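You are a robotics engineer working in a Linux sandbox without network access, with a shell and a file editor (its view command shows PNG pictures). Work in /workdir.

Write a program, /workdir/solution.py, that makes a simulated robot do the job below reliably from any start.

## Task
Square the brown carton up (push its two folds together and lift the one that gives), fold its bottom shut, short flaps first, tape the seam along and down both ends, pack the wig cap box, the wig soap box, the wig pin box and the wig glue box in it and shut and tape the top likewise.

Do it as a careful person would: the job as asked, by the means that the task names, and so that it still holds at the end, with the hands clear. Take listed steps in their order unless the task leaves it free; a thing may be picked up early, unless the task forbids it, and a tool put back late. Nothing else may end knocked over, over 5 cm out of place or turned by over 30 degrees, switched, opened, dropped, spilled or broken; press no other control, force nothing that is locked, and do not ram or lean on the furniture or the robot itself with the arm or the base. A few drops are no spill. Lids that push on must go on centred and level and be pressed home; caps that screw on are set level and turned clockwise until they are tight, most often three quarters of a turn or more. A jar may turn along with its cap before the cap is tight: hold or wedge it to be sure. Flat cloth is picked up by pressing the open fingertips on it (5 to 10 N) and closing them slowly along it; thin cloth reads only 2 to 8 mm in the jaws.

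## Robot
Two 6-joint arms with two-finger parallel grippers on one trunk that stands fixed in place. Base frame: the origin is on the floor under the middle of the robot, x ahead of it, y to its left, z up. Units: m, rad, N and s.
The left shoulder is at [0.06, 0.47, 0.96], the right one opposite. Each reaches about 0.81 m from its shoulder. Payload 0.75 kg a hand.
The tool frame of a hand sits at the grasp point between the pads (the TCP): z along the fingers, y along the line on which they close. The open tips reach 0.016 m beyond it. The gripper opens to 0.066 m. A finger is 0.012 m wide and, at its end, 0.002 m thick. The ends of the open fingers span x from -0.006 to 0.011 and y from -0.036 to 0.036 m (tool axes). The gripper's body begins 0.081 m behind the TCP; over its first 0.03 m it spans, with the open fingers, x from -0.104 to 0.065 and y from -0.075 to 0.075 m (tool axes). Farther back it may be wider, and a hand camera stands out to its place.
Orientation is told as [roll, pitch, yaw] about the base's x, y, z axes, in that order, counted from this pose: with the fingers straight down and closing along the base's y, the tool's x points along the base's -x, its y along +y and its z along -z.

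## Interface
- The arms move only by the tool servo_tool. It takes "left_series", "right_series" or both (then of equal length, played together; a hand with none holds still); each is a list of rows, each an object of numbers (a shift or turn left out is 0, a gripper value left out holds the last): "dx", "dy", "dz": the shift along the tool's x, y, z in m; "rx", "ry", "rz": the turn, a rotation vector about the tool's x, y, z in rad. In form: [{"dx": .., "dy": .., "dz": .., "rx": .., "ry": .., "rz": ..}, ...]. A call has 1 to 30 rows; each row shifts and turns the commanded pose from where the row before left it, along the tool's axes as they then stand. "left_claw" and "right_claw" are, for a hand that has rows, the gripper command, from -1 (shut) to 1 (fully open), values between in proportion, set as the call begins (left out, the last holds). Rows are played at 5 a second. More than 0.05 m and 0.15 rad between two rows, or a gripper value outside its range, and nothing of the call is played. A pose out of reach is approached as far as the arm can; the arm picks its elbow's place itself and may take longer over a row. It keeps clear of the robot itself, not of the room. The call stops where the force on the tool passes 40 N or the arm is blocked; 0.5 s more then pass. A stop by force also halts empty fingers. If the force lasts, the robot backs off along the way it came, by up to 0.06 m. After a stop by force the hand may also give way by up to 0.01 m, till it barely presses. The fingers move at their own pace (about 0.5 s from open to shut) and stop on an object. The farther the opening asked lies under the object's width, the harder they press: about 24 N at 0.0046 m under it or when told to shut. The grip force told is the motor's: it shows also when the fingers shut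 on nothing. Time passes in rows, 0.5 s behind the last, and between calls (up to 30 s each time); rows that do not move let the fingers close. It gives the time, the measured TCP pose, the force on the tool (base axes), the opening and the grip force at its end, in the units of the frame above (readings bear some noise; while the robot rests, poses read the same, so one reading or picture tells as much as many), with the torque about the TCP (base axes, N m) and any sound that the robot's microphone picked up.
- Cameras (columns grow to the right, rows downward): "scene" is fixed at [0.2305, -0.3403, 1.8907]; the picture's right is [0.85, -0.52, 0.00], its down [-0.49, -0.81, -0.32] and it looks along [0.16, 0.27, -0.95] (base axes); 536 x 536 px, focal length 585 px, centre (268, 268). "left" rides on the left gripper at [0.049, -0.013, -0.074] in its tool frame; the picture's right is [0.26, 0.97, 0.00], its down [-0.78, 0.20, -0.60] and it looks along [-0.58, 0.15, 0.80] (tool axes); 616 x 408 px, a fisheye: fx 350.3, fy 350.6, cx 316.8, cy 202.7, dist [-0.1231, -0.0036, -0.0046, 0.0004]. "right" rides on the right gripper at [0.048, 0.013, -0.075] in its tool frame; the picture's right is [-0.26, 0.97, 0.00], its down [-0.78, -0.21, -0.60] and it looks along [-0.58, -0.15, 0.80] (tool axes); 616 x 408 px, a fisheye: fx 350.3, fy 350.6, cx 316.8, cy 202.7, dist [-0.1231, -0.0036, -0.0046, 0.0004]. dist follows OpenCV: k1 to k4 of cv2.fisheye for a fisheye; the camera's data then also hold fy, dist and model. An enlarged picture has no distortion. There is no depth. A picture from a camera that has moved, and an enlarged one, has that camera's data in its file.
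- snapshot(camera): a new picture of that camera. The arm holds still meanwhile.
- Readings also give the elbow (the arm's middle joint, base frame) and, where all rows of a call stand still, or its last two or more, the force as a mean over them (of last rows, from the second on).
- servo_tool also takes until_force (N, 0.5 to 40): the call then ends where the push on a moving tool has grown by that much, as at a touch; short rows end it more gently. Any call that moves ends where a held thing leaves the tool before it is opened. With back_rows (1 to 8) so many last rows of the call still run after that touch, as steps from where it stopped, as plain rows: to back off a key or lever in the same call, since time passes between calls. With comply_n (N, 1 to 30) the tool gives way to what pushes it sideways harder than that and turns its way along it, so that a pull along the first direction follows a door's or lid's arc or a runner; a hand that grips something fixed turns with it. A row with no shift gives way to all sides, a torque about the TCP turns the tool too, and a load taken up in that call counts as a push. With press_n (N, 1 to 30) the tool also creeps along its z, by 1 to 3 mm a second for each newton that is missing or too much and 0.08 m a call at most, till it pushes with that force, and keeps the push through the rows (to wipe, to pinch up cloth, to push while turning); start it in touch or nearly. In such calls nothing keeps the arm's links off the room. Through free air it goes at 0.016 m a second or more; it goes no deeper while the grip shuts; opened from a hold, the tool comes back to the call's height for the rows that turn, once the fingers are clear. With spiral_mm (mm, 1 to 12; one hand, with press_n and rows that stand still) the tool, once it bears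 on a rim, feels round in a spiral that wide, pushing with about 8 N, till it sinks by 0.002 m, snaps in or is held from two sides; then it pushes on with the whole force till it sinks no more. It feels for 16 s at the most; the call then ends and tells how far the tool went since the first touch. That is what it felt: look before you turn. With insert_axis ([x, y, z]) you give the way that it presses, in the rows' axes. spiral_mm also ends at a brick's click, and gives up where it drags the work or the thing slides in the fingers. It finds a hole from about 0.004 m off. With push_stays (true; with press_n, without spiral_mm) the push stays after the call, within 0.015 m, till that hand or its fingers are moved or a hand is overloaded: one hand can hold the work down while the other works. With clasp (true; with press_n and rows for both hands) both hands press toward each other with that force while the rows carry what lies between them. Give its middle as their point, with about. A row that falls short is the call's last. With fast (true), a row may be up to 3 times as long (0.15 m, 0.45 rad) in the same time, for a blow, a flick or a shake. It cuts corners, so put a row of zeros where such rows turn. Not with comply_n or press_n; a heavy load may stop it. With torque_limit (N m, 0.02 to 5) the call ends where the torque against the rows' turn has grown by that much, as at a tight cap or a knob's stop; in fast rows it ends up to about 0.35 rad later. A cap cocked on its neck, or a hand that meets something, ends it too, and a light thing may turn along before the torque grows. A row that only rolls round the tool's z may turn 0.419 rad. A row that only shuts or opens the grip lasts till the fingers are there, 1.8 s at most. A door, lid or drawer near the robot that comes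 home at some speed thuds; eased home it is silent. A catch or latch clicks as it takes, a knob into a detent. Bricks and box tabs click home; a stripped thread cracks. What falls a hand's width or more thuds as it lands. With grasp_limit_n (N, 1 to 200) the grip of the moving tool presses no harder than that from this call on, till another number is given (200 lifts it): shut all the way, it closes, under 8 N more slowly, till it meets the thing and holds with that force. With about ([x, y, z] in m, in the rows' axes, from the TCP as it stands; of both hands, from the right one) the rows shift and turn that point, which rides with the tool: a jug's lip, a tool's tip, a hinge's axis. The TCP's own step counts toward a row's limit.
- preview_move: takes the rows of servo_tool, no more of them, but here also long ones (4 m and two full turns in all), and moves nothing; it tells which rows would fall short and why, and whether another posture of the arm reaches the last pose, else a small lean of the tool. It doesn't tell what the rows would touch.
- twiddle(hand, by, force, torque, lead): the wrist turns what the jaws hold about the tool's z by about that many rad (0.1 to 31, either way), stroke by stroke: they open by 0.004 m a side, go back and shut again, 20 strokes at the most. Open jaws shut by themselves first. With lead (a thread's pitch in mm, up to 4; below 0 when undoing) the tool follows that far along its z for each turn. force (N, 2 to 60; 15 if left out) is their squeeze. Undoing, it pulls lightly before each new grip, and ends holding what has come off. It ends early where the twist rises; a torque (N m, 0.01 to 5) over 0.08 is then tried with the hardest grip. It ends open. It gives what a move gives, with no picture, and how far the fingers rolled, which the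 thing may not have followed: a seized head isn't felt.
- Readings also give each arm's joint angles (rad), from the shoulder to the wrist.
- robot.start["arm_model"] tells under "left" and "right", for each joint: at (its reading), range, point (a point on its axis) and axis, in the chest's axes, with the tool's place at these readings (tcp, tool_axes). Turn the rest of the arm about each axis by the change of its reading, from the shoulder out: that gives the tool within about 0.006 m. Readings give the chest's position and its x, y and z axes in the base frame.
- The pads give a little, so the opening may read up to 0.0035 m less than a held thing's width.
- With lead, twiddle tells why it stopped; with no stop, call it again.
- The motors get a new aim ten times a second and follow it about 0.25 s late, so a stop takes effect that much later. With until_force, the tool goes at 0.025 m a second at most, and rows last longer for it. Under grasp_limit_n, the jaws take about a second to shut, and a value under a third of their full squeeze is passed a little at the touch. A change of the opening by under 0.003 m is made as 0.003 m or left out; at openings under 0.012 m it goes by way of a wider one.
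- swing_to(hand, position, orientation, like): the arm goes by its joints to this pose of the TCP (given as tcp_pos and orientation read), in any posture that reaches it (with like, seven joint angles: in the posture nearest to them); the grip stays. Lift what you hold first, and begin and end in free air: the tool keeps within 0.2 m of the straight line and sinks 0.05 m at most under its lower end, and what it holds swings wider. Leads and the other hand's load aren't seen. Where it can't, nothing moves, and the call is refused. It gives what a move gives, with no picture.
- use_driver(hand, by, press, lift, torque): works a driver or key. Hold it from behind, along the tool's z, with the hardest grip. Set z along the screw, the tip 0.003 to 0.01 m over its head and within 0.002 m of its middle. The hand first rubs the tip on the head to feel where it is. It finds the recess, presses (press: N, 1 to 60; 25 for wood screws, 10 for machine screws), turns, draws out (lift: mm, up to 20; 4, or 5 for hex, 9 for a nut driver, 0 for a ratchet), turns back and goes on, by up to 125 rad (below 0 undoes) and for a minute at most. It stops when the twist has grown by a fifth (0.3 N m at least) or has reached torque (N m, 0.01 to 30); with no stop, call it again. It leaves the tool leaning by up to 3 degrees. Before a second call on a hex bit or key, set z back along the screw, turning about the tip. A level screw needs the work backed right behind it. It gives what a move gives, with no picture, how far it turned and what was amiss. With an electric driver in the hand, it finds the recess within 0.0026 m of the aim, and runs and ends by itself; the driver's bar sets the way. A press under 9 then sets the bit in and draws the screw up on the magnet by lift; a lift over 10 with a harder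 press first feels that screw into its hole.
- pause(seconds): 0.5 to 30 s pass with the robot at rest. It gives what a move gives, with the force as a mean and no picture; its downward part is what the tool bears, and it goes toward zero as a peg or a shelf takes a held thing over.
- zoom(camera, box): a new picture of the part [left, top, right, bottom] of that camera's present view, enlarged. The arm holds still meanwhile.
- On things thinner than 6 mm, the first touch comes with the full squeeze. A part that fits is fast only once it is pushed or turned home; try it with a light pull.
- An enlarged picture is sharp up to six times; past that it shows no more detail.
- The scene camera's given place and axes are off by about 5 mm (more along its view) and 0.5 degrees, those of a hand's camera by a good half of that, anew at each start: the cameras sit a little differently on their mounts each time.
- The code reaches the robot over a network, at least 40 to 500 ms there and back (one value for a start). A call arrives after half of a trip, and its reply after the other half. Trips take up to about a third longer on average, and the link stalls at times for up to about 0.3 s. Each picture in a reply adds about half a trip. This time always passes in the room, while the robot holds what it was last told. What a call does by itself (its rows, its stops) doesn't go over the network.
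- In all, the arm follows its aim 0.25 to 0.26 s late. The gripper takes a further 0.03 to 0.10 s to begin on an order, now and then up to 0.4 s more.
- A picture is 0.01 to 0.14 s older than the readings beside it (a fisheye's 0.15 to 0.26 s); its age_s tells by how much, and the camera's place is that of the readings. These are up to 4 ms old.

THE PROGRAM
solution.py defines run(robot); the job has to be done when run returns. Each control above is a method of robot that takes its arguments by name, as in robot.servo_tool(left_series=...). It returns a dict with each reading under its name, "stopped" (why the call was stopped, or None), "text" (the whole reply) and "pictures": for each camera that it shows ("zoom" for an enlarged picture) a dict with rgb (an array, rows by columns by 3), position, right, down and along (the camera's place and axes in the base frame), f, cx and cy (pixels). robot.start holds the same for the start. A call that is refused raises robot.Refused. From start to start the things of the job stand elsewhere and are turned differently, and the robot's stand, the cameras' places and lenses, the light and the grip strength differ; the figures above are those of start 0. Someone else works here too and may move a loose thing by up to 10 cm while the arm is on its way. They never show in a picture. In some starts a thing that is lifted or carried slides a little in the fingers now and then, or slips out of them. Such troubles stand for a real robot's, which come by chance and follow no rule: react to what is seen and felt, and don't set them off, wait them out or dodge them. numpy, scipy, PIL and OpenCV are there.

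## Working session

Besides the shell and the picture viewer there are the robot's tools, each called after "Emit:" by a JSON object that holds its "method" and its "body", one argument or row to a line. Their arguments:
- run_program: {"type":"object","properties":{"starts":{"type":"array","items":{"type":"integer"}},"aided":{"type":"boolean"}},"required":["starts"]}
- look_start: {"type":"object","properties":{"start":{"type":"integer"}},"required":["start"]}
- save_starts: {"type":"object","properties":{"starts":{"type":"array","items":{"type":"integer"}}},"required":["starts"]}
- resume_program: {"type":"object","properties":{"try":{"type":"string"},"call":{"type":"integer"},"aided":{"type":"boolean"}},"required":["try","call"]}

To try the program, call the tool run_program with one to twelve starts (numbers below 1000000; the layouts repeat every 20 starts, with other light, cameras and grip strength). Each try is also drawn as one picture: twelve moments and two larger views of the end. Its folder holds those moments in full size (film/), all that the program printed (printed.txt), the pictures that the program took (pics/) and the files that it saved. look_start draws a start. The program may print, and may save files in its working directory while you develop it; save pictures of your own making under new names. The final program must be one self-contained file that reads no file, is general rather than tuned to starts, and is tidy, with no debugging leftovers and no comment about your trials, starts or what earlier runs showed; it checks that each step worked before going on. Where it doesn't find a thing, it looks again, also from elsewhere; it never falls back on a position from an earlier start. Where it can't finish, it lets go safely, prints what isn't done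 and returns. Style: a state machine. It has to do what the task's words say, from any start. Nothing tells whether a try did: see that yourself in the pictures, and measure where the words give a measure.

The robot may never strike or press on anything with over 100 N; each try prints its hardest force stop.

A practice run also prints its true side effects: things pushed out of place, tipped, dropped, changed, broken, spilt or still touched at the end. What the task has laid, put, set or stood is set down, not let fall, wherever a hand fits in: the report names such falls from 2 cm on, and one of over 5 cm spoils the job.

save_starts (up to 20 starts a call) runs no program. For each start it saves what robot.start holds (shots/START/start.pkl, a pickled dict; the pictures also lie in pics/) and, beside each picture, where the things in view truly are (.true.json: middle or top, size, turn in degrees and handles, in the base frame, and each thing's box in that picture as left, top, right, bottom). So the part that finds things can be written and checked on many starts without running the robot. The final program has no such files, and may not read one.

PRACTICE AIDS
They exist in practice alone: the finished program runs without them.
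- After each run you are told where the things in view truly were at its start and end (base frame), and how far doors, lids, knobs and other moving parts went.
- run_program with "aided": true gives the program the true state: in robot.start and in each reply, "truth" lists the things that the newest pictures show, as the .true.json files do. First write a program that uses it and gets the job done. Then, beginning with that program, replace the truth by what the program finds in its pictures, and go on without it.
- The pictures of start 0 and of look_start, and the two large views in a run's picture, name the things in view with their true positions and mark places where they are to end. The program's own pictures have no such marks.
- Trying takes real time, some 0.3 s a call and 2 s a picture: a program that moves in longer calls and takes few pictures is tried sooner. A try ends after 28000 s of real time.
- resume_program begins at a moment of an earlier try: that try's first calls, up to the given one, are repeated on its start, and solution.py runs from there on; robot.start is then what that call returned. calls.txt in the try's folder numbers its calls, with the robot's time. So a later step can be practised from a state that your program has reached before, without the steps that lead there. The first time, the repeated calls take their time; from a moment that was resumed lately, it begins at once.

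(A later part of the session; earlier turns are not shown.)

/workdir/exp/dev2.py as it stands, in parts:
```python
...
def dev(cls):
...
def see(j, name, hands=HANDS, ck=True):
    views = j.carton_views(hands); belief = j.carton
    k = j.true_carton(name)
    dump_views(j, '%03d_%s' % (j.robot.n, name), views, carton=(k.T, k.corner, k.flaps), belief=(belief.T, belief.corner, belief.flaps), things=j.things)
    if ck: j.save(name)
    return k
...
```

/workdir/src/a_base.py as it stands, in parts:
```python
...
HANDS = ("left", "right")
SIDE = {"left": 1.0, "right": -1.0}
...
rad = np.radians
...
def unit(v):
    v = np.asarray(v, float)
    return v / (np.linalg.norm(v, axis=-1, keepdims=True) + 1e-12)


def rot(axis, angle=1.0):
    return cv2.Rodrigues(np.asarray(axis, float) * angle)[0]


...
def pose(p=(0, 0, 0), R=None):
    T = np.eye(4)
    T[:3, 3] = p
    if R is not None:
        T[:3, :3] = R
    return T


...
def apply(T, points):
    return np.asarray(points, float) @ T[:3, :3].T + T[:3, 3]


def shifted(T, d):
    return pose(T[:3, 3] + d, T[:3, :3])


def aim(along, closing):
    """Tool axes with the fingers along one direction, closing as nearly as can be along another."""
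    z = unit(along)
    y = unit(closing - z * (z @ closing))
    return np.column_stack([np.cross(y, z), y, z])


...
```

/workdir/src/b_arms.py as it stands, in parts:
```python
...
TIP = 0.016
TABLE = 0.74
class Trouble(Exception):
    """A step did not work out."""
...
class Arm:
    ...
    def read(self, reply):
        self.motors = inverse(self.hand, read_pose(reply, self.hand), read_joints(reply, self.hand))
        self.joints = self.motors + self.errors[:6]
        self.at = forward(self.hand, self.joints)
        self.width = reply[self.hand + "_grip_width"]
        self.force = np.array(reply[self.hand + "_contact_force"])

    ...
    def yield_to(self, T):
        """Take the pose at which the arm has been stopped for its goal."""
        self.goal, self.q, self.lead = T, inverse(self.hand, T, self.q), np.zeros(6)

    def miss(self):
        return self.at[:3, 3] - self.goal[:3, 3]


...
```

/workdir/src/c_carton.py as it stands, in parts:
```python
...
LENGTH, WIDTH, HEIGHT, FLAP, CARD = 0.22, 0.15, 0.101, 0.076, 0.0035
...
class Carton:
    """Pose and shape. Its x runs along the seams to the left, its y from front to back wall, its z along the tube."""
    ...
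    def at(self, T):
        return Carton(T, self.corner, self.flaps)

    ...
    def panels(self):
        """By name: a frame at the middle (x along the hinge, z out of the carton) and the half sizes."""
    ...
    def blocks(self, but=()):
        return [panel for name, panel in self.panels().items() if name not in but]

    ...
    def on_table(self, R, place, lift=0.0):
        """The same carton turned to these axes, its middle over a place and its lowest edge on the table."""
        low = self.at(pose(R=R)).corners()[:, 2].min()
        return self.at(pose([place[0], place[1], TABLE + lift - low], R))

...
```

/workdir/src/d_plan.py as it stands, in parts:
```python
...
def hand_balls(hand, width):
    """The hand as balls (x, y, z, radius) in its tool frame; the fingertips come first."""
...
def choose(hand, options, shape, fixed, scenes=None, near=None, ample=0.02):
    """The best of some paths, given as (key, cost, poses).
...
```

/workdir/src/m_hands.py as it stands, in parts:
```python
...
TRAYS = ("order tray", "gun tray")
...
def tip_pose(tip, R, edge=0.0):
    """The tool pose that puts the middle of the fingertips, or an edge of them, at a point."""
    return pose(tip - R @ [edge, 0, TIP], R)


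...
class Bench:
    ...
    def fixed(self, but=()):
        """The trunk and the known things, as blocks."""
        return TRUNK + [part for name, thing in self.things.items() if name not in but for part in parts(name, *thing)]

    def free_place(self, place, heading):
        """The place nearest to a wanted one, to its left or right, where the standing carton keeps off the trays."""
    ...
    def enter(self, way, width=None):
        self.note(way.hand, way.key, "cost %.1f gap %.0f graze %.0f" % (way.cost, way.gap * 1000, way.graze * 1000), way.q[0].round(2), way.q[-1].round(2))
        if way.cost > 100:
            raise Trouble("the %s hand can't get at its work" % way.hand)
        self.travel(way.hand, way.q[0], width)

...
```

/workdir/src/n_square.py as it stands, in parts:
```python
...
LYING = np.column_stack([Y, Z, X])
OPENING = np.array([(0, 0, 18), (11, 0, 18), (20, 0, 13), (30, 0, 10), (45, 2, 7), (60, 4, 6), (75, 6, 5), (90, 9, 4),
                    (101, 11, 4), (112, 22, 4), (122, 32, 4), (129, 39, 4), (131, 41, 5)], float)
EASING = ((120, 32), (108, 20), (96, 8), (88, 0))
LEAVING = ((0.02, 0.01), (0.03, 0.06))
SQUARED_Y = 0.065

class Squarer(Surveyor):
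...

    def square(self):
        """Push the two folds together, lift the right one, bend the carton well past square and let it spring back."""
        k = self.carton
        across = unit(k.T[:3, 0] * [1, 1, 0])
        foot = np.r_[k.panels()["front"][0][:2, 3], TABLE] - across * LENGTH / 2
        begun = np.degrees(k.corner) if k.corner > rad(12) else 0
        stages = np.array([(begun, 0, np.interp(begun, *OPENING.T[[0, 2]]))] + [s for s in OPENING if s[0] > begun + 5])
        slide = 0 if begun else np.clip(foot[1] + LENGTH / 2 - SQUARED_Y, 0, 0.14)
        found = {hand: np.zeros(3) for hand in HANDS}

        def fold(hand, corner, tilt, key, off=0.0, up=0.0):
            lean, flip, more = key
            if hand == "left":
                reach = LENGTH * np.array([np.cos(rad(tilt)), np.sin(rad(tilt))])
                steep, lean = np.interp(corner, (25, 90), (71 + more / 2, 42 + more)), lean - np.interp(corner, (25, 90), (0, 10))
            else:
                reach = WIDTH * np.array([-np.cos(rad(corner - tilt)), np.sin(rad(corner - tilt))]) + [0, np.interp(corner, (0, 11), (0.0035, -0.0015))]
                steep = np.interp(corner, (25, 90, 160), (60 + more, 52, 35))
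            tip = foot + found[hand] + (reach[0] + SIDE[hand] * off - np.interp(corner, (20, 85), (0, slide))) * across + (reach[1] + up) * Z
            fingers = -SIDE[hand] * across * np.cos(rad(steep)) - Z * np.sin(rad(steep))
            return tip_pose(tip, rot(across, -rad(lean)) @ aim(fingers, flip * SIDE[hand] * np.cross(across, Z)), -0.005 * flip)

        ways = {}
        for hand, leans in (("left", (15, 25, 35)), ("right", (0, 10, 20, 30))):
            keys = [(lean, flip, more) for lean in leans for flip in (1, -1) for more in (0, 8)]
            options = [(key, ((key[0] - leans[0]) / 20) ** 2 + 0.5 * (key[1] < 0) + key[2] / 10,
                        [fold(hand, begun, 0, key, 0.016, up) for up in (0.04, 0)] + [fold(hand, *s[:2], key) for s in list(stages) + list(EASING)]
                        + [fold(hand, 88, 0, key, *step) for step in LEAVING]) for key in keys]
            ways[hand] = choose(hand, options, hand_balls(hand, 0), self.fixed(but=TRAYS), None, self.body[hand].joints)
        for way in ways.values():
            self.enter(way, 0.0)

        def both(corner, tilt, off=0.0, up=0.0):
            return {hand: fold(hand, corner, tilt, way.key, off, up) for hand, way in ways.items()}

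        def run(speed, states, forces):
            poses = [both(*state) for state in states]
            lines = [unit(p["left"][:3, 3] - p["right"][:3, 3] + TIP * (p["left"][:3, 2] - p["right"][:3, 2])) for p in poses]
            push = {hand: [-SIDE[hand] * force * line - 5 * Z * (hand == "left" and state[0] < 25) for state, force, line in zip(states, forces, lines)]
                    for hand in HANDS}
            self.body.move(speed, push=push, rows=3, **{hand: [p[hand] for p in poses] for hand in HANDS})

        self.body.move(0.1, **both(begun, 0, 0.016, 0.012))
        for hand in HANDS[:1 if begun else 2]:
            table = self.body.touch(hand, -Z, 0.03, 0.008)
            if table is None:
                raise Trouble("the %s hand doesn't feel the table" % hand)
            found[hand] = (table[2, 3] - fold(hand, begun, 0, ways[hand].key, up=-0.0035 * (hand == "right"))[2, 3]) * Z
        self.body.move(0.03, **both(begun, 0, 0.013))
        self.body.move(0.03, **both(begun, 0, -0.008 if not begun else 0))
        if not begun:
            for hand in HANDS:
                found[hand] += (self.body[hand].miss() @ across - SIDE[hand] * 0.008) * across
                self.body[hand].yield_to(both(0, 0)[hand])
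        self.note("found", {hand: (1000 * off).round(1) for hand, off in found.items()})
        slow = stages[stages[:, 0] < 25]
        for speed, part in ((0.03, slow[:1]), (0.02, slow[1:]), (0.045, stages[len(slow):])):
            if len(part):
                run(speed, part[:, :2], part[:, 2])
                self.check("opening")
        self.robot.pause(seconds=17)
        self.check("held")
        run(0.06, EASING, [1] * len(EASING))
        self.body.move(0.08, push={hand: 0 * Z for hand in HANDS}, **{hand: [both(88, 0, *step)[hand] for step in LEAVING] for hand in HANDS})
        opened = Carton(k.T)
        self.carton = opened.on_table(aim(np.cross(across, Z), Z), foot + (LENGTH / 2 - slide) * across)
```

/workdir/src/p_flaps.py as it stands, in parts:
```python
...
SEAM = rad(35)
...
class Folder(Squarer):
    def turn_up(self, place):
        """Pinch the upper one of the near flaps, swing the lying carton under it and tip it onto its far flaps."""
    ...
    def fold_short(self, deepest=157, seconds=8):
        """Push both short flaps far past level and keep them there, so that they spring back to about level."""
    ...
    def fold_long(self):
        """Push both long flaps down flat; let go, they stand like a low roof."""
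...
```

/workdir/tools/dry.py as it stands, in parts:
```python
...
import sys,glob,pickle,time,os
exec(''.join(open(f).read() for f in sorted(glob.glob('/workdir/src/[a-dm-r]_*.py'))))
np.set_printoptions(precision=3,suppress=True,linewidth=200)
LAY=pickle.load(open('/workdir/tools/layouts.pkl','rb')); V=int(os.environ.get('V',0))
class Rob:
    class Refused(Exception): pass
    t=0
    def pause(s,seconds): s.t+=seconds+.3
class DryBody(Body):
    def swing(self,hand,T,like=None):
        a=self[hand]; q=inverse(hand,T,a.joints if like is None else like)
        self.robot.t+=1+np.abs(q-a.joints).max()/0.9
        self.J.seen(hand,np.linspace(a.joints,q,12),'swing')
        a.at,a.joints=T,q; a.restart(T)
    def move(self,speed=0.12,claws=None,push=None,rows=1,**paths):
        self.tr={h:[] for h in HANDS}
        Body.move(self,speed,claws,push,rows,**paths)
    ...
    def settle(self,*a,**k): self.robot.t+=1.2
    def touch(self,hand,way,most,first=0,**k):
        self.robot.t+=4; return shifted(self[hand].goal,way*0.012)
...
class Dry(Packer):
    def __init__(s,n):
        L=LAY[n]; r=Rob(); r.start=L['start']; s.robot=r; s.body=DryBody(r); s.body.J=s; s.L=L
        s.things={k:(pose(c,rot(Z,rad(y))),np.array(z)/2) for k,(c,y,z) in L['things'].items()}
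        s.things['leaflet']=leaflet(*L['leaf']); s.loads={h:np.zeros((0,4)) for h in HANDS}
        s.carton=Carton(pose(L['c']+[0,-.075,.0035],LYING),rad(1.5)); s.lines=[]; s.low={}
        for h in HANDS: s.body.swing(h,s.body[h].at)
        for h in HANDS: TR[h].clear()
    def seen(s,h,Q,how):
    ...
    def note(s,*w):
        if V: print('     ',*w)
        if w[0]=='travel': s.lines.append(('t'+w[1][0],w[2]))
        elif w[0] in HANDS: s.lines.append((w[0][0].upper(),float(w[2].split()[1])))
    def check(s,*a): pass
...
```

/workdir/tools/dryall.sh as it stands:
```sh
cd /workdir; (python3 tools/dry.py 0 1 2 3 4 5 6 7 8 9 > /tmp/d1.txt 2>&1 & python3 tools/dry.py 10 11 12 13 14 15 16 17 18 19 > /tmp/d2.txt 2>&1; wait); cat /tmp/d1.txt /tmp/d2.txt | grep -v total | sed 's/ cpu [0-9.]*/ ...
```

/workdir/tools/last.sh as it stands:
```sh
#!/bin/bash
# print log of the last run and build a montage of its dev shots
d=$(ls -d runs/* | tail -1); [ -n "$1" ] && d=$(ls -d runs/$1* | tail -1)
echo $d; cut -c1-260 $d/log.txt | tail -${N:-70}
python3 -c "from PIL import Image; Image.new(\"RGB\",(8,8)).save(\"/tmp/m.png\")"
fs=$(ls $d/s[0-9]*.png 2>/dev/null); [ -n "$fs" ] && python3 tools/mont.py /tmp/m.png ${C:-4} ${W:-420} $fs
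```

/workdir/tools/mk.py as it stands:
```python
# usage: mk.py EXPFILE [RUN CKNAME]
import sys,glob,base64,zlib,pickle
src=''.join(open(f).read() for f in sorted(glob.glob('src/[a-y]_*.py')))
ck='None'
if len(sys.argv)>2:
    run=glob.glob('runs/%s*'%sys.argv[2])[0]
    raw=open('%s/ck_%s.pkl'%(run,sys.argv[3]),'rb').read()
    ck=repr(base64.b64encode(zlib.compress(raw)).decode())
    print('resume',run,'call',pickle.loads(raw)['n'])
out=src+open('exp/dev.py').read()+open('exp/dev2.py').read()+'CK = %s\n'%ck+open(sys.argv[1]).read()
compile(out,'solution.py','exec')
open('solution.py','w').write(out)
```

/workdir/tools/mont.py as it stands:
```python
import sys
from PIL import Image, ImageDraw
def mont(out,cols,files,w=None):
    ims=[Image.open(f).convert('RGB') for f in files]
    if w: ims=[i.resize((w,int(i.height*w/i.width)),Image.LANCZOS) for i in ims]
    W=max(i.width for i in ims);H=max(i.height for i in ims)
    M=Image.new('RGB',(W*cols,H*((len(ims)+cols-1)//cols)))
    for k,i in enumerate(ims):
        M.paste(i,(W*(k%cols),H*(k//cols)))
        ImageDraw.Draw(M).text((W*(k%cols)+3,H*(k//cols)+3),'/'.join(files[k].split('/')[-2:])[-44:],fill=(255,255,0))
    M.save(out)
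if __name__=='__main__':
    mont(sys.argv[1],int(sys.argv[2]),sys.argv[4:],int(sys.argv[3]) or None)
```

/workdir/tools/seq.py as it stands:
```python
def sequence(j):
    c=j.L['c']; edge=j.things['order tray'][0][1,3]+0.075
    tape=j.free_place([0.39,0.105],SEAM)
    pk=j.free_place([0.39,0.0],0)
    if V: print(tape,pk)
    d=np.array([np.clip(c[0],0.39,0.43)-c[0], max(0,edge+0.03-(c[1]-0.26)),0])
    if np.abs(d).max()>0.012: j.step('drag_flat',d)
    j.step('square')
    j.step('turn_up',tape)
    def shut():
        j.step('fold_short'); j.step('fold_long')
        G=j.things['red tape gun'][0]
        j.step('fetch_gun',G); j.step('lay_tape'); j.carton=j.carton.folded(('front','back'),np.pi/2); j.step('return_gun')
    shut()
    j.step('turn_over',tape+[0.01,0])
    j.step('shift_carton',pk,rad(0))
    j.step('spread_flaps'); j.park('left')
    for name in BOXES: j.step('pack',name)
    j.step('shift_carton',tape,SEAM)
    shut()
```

```bash
cd /workdir; python3 - <<'E'
s=open('src/n_square.py').read()
a=s.index('    def square(self):')
s=s[:a]+'''    def square(self):
        """Push the two folds together, lift the right one, bend the carton well past square and let it spring back."""
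        k = self.carton
        across = unit(k.T[:3, 0] * [1, 1, 0])
        foot = np.r_[k.panels()["front"][0][:2, 3], TABLE] - across * LENGTH / 2
        begun = np.degrees(k.corner) if k.corner > rad(12) else 0
        stages = np.array([(begun, 0, np.interp(begun, *OPENING.T[[0, 2]]))] + [s for s in OPENING if s[0] > begun + 5])
        slide = 0 if begun else np.clip(foot[1] + LENGTH / 2 - SQUARED_Y, 0, 0.14)
        found = {hand: np.zeros(3) for hand in HANDS}

        def fold(hand, corner, tilt, key, off=0.0, up=0.0):
            """The pose that puts the edge of the shut fingertips on a fold's hinge."""
            lean, flip, more = key
            if hand == "left":
                reach = LENGTH * np.array([np.cos(rad(tilt)), np.sin(rad(tilt))])
                steep, lean = np.interp(corner, (25, 90), (71, 42 + more)), lean - np.interp(corner, (25, 90), (0, 10))
            else:
                angle = rad(max(corner, 2) - tilt)
                reach = WIDTH * np.array([-np.cos(angle), np.sin(angle)])
                steep = np.interp(corner, (25, 90, 160), (60 + more, 52, 35))
            tip = foot + found[hand] + (reach[0] + SIDE[hand] * off - np.interp(corner, (20, 85), (0, slide))) * across + (reach[1] + CARD + up) * Z
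            fingers = -SIDE[hand] * across * np.cos(rad(steep)) - Z * np.sin(rad(steep))
            return tip_pose(tip, rot(across, -rad(lean)) @ aim(fingers, flip * SIDE[hand] * np.cross(across, Z)), -EDGE * flip)

        def shaped(corner, tilt):
            state = Carton(pose(R=rot(np.cross(across, Z), rad(tilt)) @ aim(np.cross(across, Z), Z)), rad(max(corner, 2)))
            left = apply(state.panels()["front"][0], [LENGTH / 2, 0, -CARD / 2])
            return state.at(shifted(state.T, apply(fold("left", corner, tilt, (0, 1, 0)), [-EDGE, 0, TIP]) - left)).blocks()

        ways, course = {}, [s[:2] for s in stages] + list(EASING)
        scene = [([], [])] * 2 + [([], shaped(*s)) for s in course]
        for hand, leans in (("left", (15, 25, 35)), ("right", (0, 10, 20, 30))):
            keys = [(lean, flip, more) for lean in leans for flip in (1, -1) for more in (0, 8)]
            options = [(key, ((key[0] - leans[0]) / 20) ** 2 + 0.5 * (key[1] < 0) + key[2] / 10,
                        [fold(hand, begun, 0, key, 0.016, up) for up in (0.04, 0)] + [fold(hand, *s, key) for s in course]
                        + [fold(hand, 88, 0, key, *step) for step in LEAVING]) for key in keys]
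            ways[hand] = choose(hand, options, hand_balls(hand, 0), self.fixed(but=TRAYS), lambda key: scene, self.body[hand].joints)
        for way in ways.values():
            self.enter(way, 0.0)

        def both(corner, tilt, off=0.0, up=0.0):
            return {hand: fold(hand, corner, tilt, way.key, off, up) for hand, way in ways.items()}

        def diagonal(poses):
            left, right = (apply(poses[hand], [-EDGE * ways[hand].key[1], 0, TIP]) for hand in HANDS)
            return left - right

        def span():
            return np.linalg.norm(diagonal({hand: self.body[hand].at for hand in HANDS}))

        def run(speed, states):
            poses = [both(corner, tilt) for corner, tilt, _ in states]
            push = {hand: [-SIDE[hand] * force * unit(diagonal(p)) - 5 * Z * (hand == "left" and corner < 25) for (corner, _, force), p in zip(states, poses)]
                    for hand in HANDS}
            self.body.move(speed, push=push, rows=3, **{hand: [p[hand] for p in poses] for hand in HANDS})

        def buckles(force, higher):
            found["right"][2] += higher
            self.body.move(0.05, push={hand: 0 * Z for hand in HANDS}, **both(0, 0, 0.006))
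            self.body.settle("right", within=0.001)
            self.body.move(0.02, **both(0, 0, -0.005))
            for hand in HANDS:
                found[hand] += (self.body[hand].miss() @ across - SIDE[hand] * 0.005) * across
                self.body[hand].yield_to(both(0, 0)[hand])
            run(0.03, [(0, 0, force)])
            flat = span()
            self.check("pressed")
            run(0.02, [(8, 0, force), OPENING[0]])
            self.note("span", round(flat * 1000, 1), round(span() * 1000, 1), {hand: (1000 * off).round(1) for hand, off in found.items()})
            self.check("opening")
            if span() < flat - 0.0025:
                return True
            run(0.05, [(0, 0, 6)])
            return False

        self.body.move(0.1, **both(begun, 0, 0.016, 0.012))
        for hand in HANDS[:1 if begun else 2]:
            table = self.body.touch(hand, -Z, 0.03, 0.008)
            if table is None:
                raise Trouble("the %s hand doesn't feel the table" % hand)
            found[hand][2] = apply(table, [EDGE * ways[hand].key[1], 0, TIP])[2] - TABLE
        self.note("table", {hand: (1000 * off).round(1) for hand, off in found.items()})
        if begun:
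            self.body.move(0.03, **both(begun, 0, 0.013))
        elif not any(buckles(*attempt) for attempt in BUCKLING):
            raise Trouble("the flat carton doesn't open")
        run(0.045, stages[0 if begun else 2:])
        self.check("opened")
        self.robot.pause(seconds=17)
        self.check("held")
        run(0.06, [(*state, 1) for state in EASING])
        self.body.move(0.08, push={hand: 0 * Z for hand in HANDS}, **{hand: [both(88, 0, *step)[hand] for step in LEAVING] for hand in HANDS})
        self.carton = Carton(k.T).on_table(aim(np.cross(across, Z), Z), foot + (LENGTH / 2 - slide) * across)
'''
s=s.replace("OPENING = np.array([(0, 0, 18), (11, 0, 18), (20, 0, 13),","BUCKLING = ((22, 0.0), (27, 0.0015), (29, -0.003))\nOPENING = np.array([(20, 0, 13),")
s=s.replace("SQUARED_Y = 0.065","SQUARED_Y, EDGE = 0.065, 0.0055")
open('src/n_square.py','w').write(s)
s=open('tools/dry.py').read()
s=s.replace("[a-dm-r]_*.py","[a-em-r]_*.py").replace("        for h in HANDS: s.body.swing(h,s.body[h].at)\n","        s.mounts={h:MOUNT[h] for h in HANDS}\n        for h in HANDS: s.body.swing(h,s.body[h].at)\n")
s=s.replace("class Rob:","MOUNT={h:pose([0.049,-0.013*SIDE[h],-0.074],Rotation.from_matrix(np.column_stack([[0.26*SIDE[h],0.97,0],[-0.78,0.205*SIDE[h],-0.6],[-0.58,0.15*SIDE[h],0.8]])).as_matrix()) for h in HANDS}\nclass Rob:")
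open('tools/dry.py','w').write(s)
E
sed -i 's/^    j.step(.square.)/    j.step("park","left"); j.step("park","right"); j.step("square")/' tools/seq.py; V=1 python3 tools/dry.py 9 2>&1 | head -24
```

```text
layout 9 [0.4   0.165]
[0.39  0.105] [0.39 0.  ]
      left (0, 260) cost 0.4 gap 109 graze inf [ 0.24 -0.17  2.58 -1.41  1.32 -0.46] [ 0.24 -0.17  2.58 -1.41  1.32 -0.46]
      travel left 0.5 2
  park            4s cpu 0.1  
      right (0, 320) cost 0.5 gap 173 graze inf [ 0.67  0.1   1.73  0.49  1.18 -0.47] [ 0.67  0.1   1.73  0.49  1.18 -0.47]
      travel right 0.5 2
  park            4s cpu 0.1  
      left (15, 1, 0) cost 5.8 gap 8 graze 18 [-0.35  0.29  2.28 -0.81  0.31  2.02] [-0.31  0.46  2.14 -1.41  0.76  2.5 ]
      travel left 1.3 2
      right (0, 1, 8) cost 1.1 gap 18 graze 32 [ 0.68  0.56  1.73  0.49  0.67 -1.25] [ 0.64  0.29  1.65  0.68  0.89 -1.28]
      travel right 1.1 2
      table {'left': array([0., 0., 0.]), 'right': array([0. , 0. , 4.6])}
      span 360.0 355.4 {'left': array([ 0., -5.,  0.]), 'right': array([0. , 5. , 4.6])}
  square         55s cpu 0.4  
      left (0, 160) cost 0.4 gap 191 graze inf [-0.6  -0.7   2.37  0.02  0.62  2.14] [-0.6  -0.7   2.37  0.02  0.62  2.14]
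      travel left 1.5 2
      right (np.float64(0.6632251157578453), np.float64(-0.7853981633974483), 1, -0.04) cost 8.6 gap 14 graze inf [ 1.27  0.21  2.23  0.72 -0.51  1.59] [ 1.08  0.2   1.64  2.66 -0.6   0.8 ]
      travel right 1.5 2
      pinched 0.0
  turn_up        27s cpu 0.6  
      right (35, 0, 1) cost 9.1 gap 5 graze 1 [ 1.25  0.18  1.59 -0.45  0.92  2.4 ] [1.05 0.87 0.76 0.01 1.53 2.01]
      travel right 1.8 2
      left (20, -20, 1) cost 8.0 gap 16 graze -1 [-0.4   0.74  0.63 -0.48  1.66  0.55] [-0.65  0.52  1.45 -0.11  0.84  0.37]
```

```bash
cd /workdir; cat > exp/w2.py <<'E'
def run(robot):
    j = dev(Packer)(robot); b = j.body; r = j.robot
    j.square(); see(j, 'square')
    j.turn_up(j.free_place([0.39, 0.105], SEAM)); see(j, 'legs')
    j.fold_short(); see(j, 'short')
    j.fold_long(); see(j, 'long')
E
python3 tools/mk.py exp/w2.py 084 flat
```

```text
resume runs/084_start9 call 57
```

Emit:
{"method": "resume_program", "body": {
  "try": "084_start9",
  "call": 57,
  "aided": true
}}

```text
start 9: the program ran to its end; ended at 222 s after 83 calls; force stops 0; side effects: none; picture: runs/085_start9/film.png
truly, at the start (base frame, m): brown carton middle [0.4, 0.165, 0.742], turned -90.0 degrees; wig cap box middle [0.278, -0.202, 0.761], turned -97.0 degrees; brown carton inside top [0.355, 0.165, 0.818], turned -90.0 degrees; wig soap box middle [0.364, -0.209, 0.76], turned -95.0 degrees; wig pin box middle [0.446, -0.216, 0.758], turned -94.0 degrees; wig glue box middle [0.517, -0.222, 0.759], turned -92.0 degrees; brown carton left bottom flap middle [0.315, 0.2, 0.748], turned to 0.0 degrees (shut 90.0, open 0.0); brown carton front bottom flap middle [0.311, 0.165, 0.742], turned to 0.0 degrees (shut 90.0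, open 0.0); brown carton left wall middle [0.4, 0.2, 0.748], turned to 2.0 degrees (shut 90.0, open 0.0); brown carton back bottom flap middle [0.311, 0.015, 0.751], turned to 0.0 degrees (shut 90.0, open 0.0); order tray middle [0.398, -0.212, 0.745], turned -95.0 degrees; brown carton back wall middle [0.4, 0.015, 0.751], turned to 178.0 degrees (shut 90.0, open 0.0); brown carton left top flap middle [0.485, 0.2, 0.748], turned to 0.0 degrees (shut 90.0, open 0.0); brown carton front top flap middle [0.489, 0.165, 0.742], turned to 0.0 degrees (shut 90.0, open 0.0); brown carton back top flap middle [0.489, 0.015, 0.751], turned to 0.0 degrees (shut 90.0, open 0.0); red tape gun middle [0.401, 0.418, 0.773], turned -4.0 degrees
truly, at the end (base frame, m): brown carton middle [0.349, 0.178, 0.866], turned -148.0 degrees; wig cap box middle [0.278, -0.202, 0.761], turned -97.0 degrees; wig soap box middle [0.364, -0.209, 0.76], turned -95.0 degrees; wig pin box middle [0.446, -0.216, 0.758], turned -94.0 degrees; wig glue box middle [0.517, -0.222, 0.759], turned -92.0 degrees; brown carton front bottom flap middle [0.365, 0.153, 0.941], turned to 51.1 degrees (shut 90.0, open 0.0); brown carton back bottom flap middle [0.409, 0.07, 0.941], turned to 51.3 degrees (shut 90.0, open 0.0); brown carton right bottom flap middle [0.325, 0.071, 0.91], turned to 95.5 degrees (shut 90.0, open 0.0); brown carton right wall middle [0.292, 0.052, 0.866], turned to 87.5 degrees (shut 90.0, open 0.0); brown carton left bottom flap middle [0.449, 0.152, 0.911], turned to 93.8 degrees (shut 90.0, open 0.0); brown carton back wall middle [0.425, 0.045, 0.866], turned to 92.5 degrees (shut 90.0, open 0.0); brown carton left wall middle [0.482, 0.17, 0.866], turned to 87.5 degrees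 (shut 90.0, open 0.0); red tape gun middle [0.401, 0.418, 0.773], turned -4.0 degrees; brown carton right top flap middle [0.292, 0.052, 0.782], turned to -0.0 degrees (shut 90.0, open 0.0); brown carton front top flap middle [0.35, 0.177, 0.778], turned to 2.0 degrees (shut 90.0, open 0.0); order tray middle [0.398, -0.212, 0.745], turned -95.0 degrees
truly, parts that move: brown carton left bottom flap turns from 90 (shut) to 0 (open) degrees: 0 at the start, 0 to 155.3 on the way, 93.8 at the end; brown carton front bottom flap turns from 90 (shut) to 0 (open) degrees: 0 at the start, 0 to 90.6 on the way, 51.1 at the end; brown carton left wall turns from 90 (shut) to 0 (open) degrees: 2 at the start, 2 to 135 on the way, 87.5 at the end; brown carton back bottom flap turns from 90 (shut) to 0 (open) degrees: 0 at the start, -26.7 to 90.6 on the way, 51.3 at the end; brown carton back wall turns from 90 (shut) to 0 (open) degrees: 178 at the start, 45 to 178 on the way, 92.5 at the end; brown carton left top flap turns from 90 (shut) to 0 (open) degrees: 0 at the start, 0 to 0 on the way, 0 at the end; brown carton front top flap turns from 90 (shut) to 0 (open) degrees: 0 at the start, 0 to 2 on the way, 2 at the end; brown carton back top flap turns from 90 (shut) to 0 (open) degrees: 0 at the start, -0.2 to 0.8 on the way, -0.2 at the end
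```

```bash
cd /workdir; N=100 tools/last.sh | grep -v -E "^    travel|checkpoint" | cut -c1-190
```

```text
runs/085_start9
    left (15, 1, 0) cost 5.4 gap 8 graze 18 [-0.35  0.29  2.28 -0.81  0.31  2.02] [-0.31  0.46  2.14 -1.41  0.76  2.5 ]
    right (0, 1, 8) cost 1.1 gap 18 graze 32 [ 0.68  0.56  1.73  0.49  0.67 -1.25] [ 0.64  0.29  1.65  0.68  0.89 -1.28]
    table {'left': array([0. , 0. , 1.3]), 'right': array([0. , 0. , 1.4])}
[75 t89] pressed L 396,280,757 m -1,-2,0 F 3,20,1 w0 R 400,-103,761 m 0,1,-2 F 13,-11,-6 w0
     carton 400,90,746 ex az90 el-0 ez 100,1,0 corner 2.0 bottom 0,0,0,0 top 0,0,0,0 (err 1 n7)
    span 362.2 357.6 {'left': array([-0. , -3.3,  1.3]), 'right': array([0. , 1.5, 1.4])}
[76 t92] opening L 395,280,758 m -1,-2,0 F 4,12,-2 w0 R 398,-96,807 m -1,0,-2 F -2,-15,-9 w0
     carton 399,93,769 ex az90 el0 ez 100,0,0 corner 19.4 bottom 0,0,0,0 top 0,0,0,0 (err 1 n7)
[77 t99] opened L 397,131,897 m -2,-3,1 F -1,3,-9 w0 R 399,-55,904 m -1,4,2 F 4,1,6 w0
     carton 398,40,891 ex az90 el42 ez 100,0,0 corner 134.7 bottom 0,0,0,0 top 0,0,0,0 (err 1 n8)
[78 t117] held L 397,131,897 m -2,-3,1 F -1,3,-9 w0 R 399,-55,904 m -1,4,2 F 4,1,6 w0
     carton 399,39,894 ex az89 el44 ez 100,-1,0 corner 135.0 bottom 0,0,0,0 top 0,0,0,0 (err 1 n8)
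    left (0, 160) cost 0.4 gap 188 graze inf [-0.61 -0.69  2.37  0.02  0.61  2.14] [-0.61 -0.69  2.37  0.02  0.61  2.14]
    right (0, 220) cost 0.2 gap 194 graze inf [ 1.02 -0.27  1.98 -0.41  0.84 -1.23] [ 1.02 -0.27  1.98 -0.41  0.84 -1.23]
[89 t132] square L 312,299,1067 m 1,-1,3 F 4,0,-7 w66 R 312,-167,1068 m 0,1,0 F 9,13,5 w66
     carton 399,61,819 ex az89 el0 ez 100,-1,0 corner 90.8 bottom 0,0,0,0 top 0,0,0,0 (err 1 n9)
    left (0, 160) cost 0.0 gap 188 graze inf [-0.63 -0.69  2.37  0.05  0.61  2.1 ] [-0.63 -0.69  2.37  0.05  0.61  2.1 ]
    right (np.float64(0.6632251157578453), np.float64(-0.7853981633974483), -1, -0.04) cost 8.4 gap 13 graze inf [ 1.28  0.21  2.24 -2.4   0.52  1.58] [ 1.08  0.2   1.64 -0.48  0.6   0.8 ]
    pinched 0.0032
[95 t149] hanging L 312,294,1068 m 2,-2,4 F -2,4,-2 w66 R 336,94,1052 m 1,0,-3 F 12,31,6 w2
     carton 336,180,928 ex az35 el-0 ez 10,-15,-98 corner 90.4 bottom 1,0,-12,0 top 0,0,0,0 (err 1 n10)
[96 t152] down L 312,294,1068 m 2,-2,4 F -2,3,-2 w66 R 394,10,976 m -1,1,0 F 11,19,1 w2
     carton 386,108,867 ex az35 el0 ez 0,0,-100 corner 90.3 bottom 1,0,-5,0 top 0,0,0,0 (err 1 n10)
    left (0, 140) cost 0.1 gap 180 graze inf [-0.46 -0.7   2.14 -0.06  1.02  1.98] [-0.46 -0.7   2.14 -0.06  1.02  1.98]
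    right (0, 80) cost 0.4 gap 152 graze inf [ 0.55 -0.25  2.15  1.42  0.84  0.86] [ 0.55 -0.25  2.15  1.42  0.84  0.86]
[107 t164] legs L 302,337,1116 m 0,0,2 F 2,-2,-3 w66 R 312,-141,1107 m -1,0,0 F 12,8,0 w66
     carton 387,107,866 ex az35 el-0 ez 0,0,-100 corner 90.3 bottom 1,0,-7,0 top 0,0,0,0 (err 1 n8)
    right (35, 0, 1) cost 8.1 gap 7 graze 0 [ 1.26  0.18  1.58 -0.44  0.92  2.4 ] [1.06 0.87 0.75 0.01 1.53 2.02]
    left (20, -20, 1) cost 7.0 gap 16 graze -1 [-0.4   0.71  0.69 -0.48  1.63  0.56] [-0.65  0.5   1.47 -0.11  0.83  0.37]
[113 t178] pushed L 479,130,887 m -2,-1,-2 F -1,-3,9 w0 R 336,22,889 m 1,0,-2 F -10,-20,-1 w0
     carton 388,107,866 ex az35 el-0 ez 0,0,-100 corner 89.7 bottom 1,155,-7,158 top 1,0,1,0 (err 1 n10)
[113 t178] settled L 479,130,887 m -2,-1,-2 F -1,-3,9 w0 R 336,22,889 m 1,0,-2 F -10,-20,-1 w0
     carton 388,107,866 ex az35 el-0 ez 0,0,-100 corner 89.7 bottom 1,155,-7,158 top 1,0,1,0 (err 1 n10)
[114 t186] held L 479,130,887 m -2,-1,-2 F -1,-3,9 w0 R 336,22,889 m 1,0,-2 F -10,-20,-1 w0
     carton 388,107,866 ex az35 el-0 ez 0,0,-100 corner 89.6 bottom 1,155,-7,158 top 1,0,1,0 (err 1 n10)
    left (0, 60) cost 0.1 gap 175 graze inf [-0.23 -0.3   1.73 -0.36  1.65  0.99] [-0.23 -0.3   1.73 -0.36  1.65  0.99]
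    right (0, 60) cost 0.6 gap 148 graze inf [ 0.52 -0.17  2.02  1.28  1.02  0.66] [ 0.52 -0.17  2.02  1.28  1.02  0.66]
[124 t198] short L 311,339,1119 m 0,1,-1 F 9,-4,4 w66 R 313,-138,1109 m 0,0,1 F 3,-1,7 w66
     carton 388,108,866 ex az35 el-0 ez 0,0,-100 corner 89.4 bottom 1,94,-7,96 top 0,0,1,0 (err 1 n8)
    right (36, -20, 0) cost 0.6 gap 59 graze 14 [ 0.6   0.64  0.99  0.91  1.2  -0.06] [0.88 0.76 0.99 0.59 0.92 0.13]
    left (12, 20, 90) cost 0.3 gap 27 graze 12 [-0.48 -0.2   2.   -0.58  1.16  0.76] [-0.65  0.36  1.56 -0.44  1.16  0.51]
[130 t209] pushed L 379,132,934 m 0,1,2 F -14,14,9 w0 R 410,74,934 m 10,-6,4 F -11,-23,11 w0
     carton 390,111,866 ex az32 el-0 ez 0,0,-100 corner 89.4 bottom 91,94,91,96 top 1,0,0,0 (err 1 n10)
[131 t212] held L 379,132,934 m 0,1,2 F -14,14,9 w0 R 410,74,934 m 10,-6,4 F -11,-23,11 w0
     carton 390,111,866 ex az32 el0 ez 0,0,-100 corner 89.4 bottom 91,94,91,96 top 1,0,0,0 (err 1 n10)
    left (0, 40) cost 0.2 gap 227 graze inf [-0.14 -0.23  1.7  -0.49  1.74  0.77] [-0.14 -0.23  1.7  -0.49  1.74  0.77]
    right (0, 0) cost 0.1 gap 202 graze inf [0.58 0.03 1.55 0.79 1.4  0.14] [0.58 0.03 1.55 0.79 1.4  0.14]
[140 t221] long L 315,341,1120 m 0,1,1 F 2,-1,-5 w66 R 319,-133,1114 m 0,-1,-1 F 10,7,2 w66
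     carton 387,111,866 ex az32 el-0 ez 0,0,-100 corner 87.5 bottom 51,94,51,96 top 2,0,0,0 (err 1 n9)
```

```bash
cd /workdir; ls; ls src exp tools keep; wc -l src/*.py exp/dev.py exp/dev2.py
```

```text
exp
keep
pics
runs
shots
solution.py
src
start0
tools
exp:
c1.py
c2.py
dev.py
dev2.py
e1.py
e2.py
e3.py
e4.py
e5.py
e6.py
e7.py
e8.py
e9.py
f1.py
f2.py
f3.py
g1.py
g2.py
g3.py
g4.py
h1.py
ident.py
k1.py
k2.py
p1.py
r1.py
r2.py
r3.py
r4.py
t1.py
t10.py
t11.py
t12.py
t13.py
t2.py
t3.py
t4.py
t5.py
t6.py
t7.py
t8.py
t9.py
u1.py
u2.py
v1.py
v2.py
w1.py
w2.py

keep:
082_start4
082_start9
cal_3.pkl
cal_9.pkl

src:
a_base.py
b_arms.py
c_carton.py
d_plan.py
e_eyes.py
m_hands.py
m_survey.py
n_square.py
p_flaps.py
q_tape.py
r_pack.py

tools:
ba.py
dry.py
dryall.sh
hist.py
last.sh
lay.py
layouts.pkl
layouts.py
leaf.py
mk.py
model.py
mont.py
off.py
rect.py
seq.py
sfm.py
sub.py
  137 src/a_base.py
  200 src/b_arms.py
   69 src/c_carton.py
  180 src/d_plan.py
  100 src/e_eyes.py
   87 src/m_hands.py
   73 src/m_survey.py
  130 src/n_square.py
  130 src/p_flaps.py
  194 src/q_tape.py
  178 src/r_pack.py
  110 exp/dev.py
   86 exp/dev2.py
 1674 total
```

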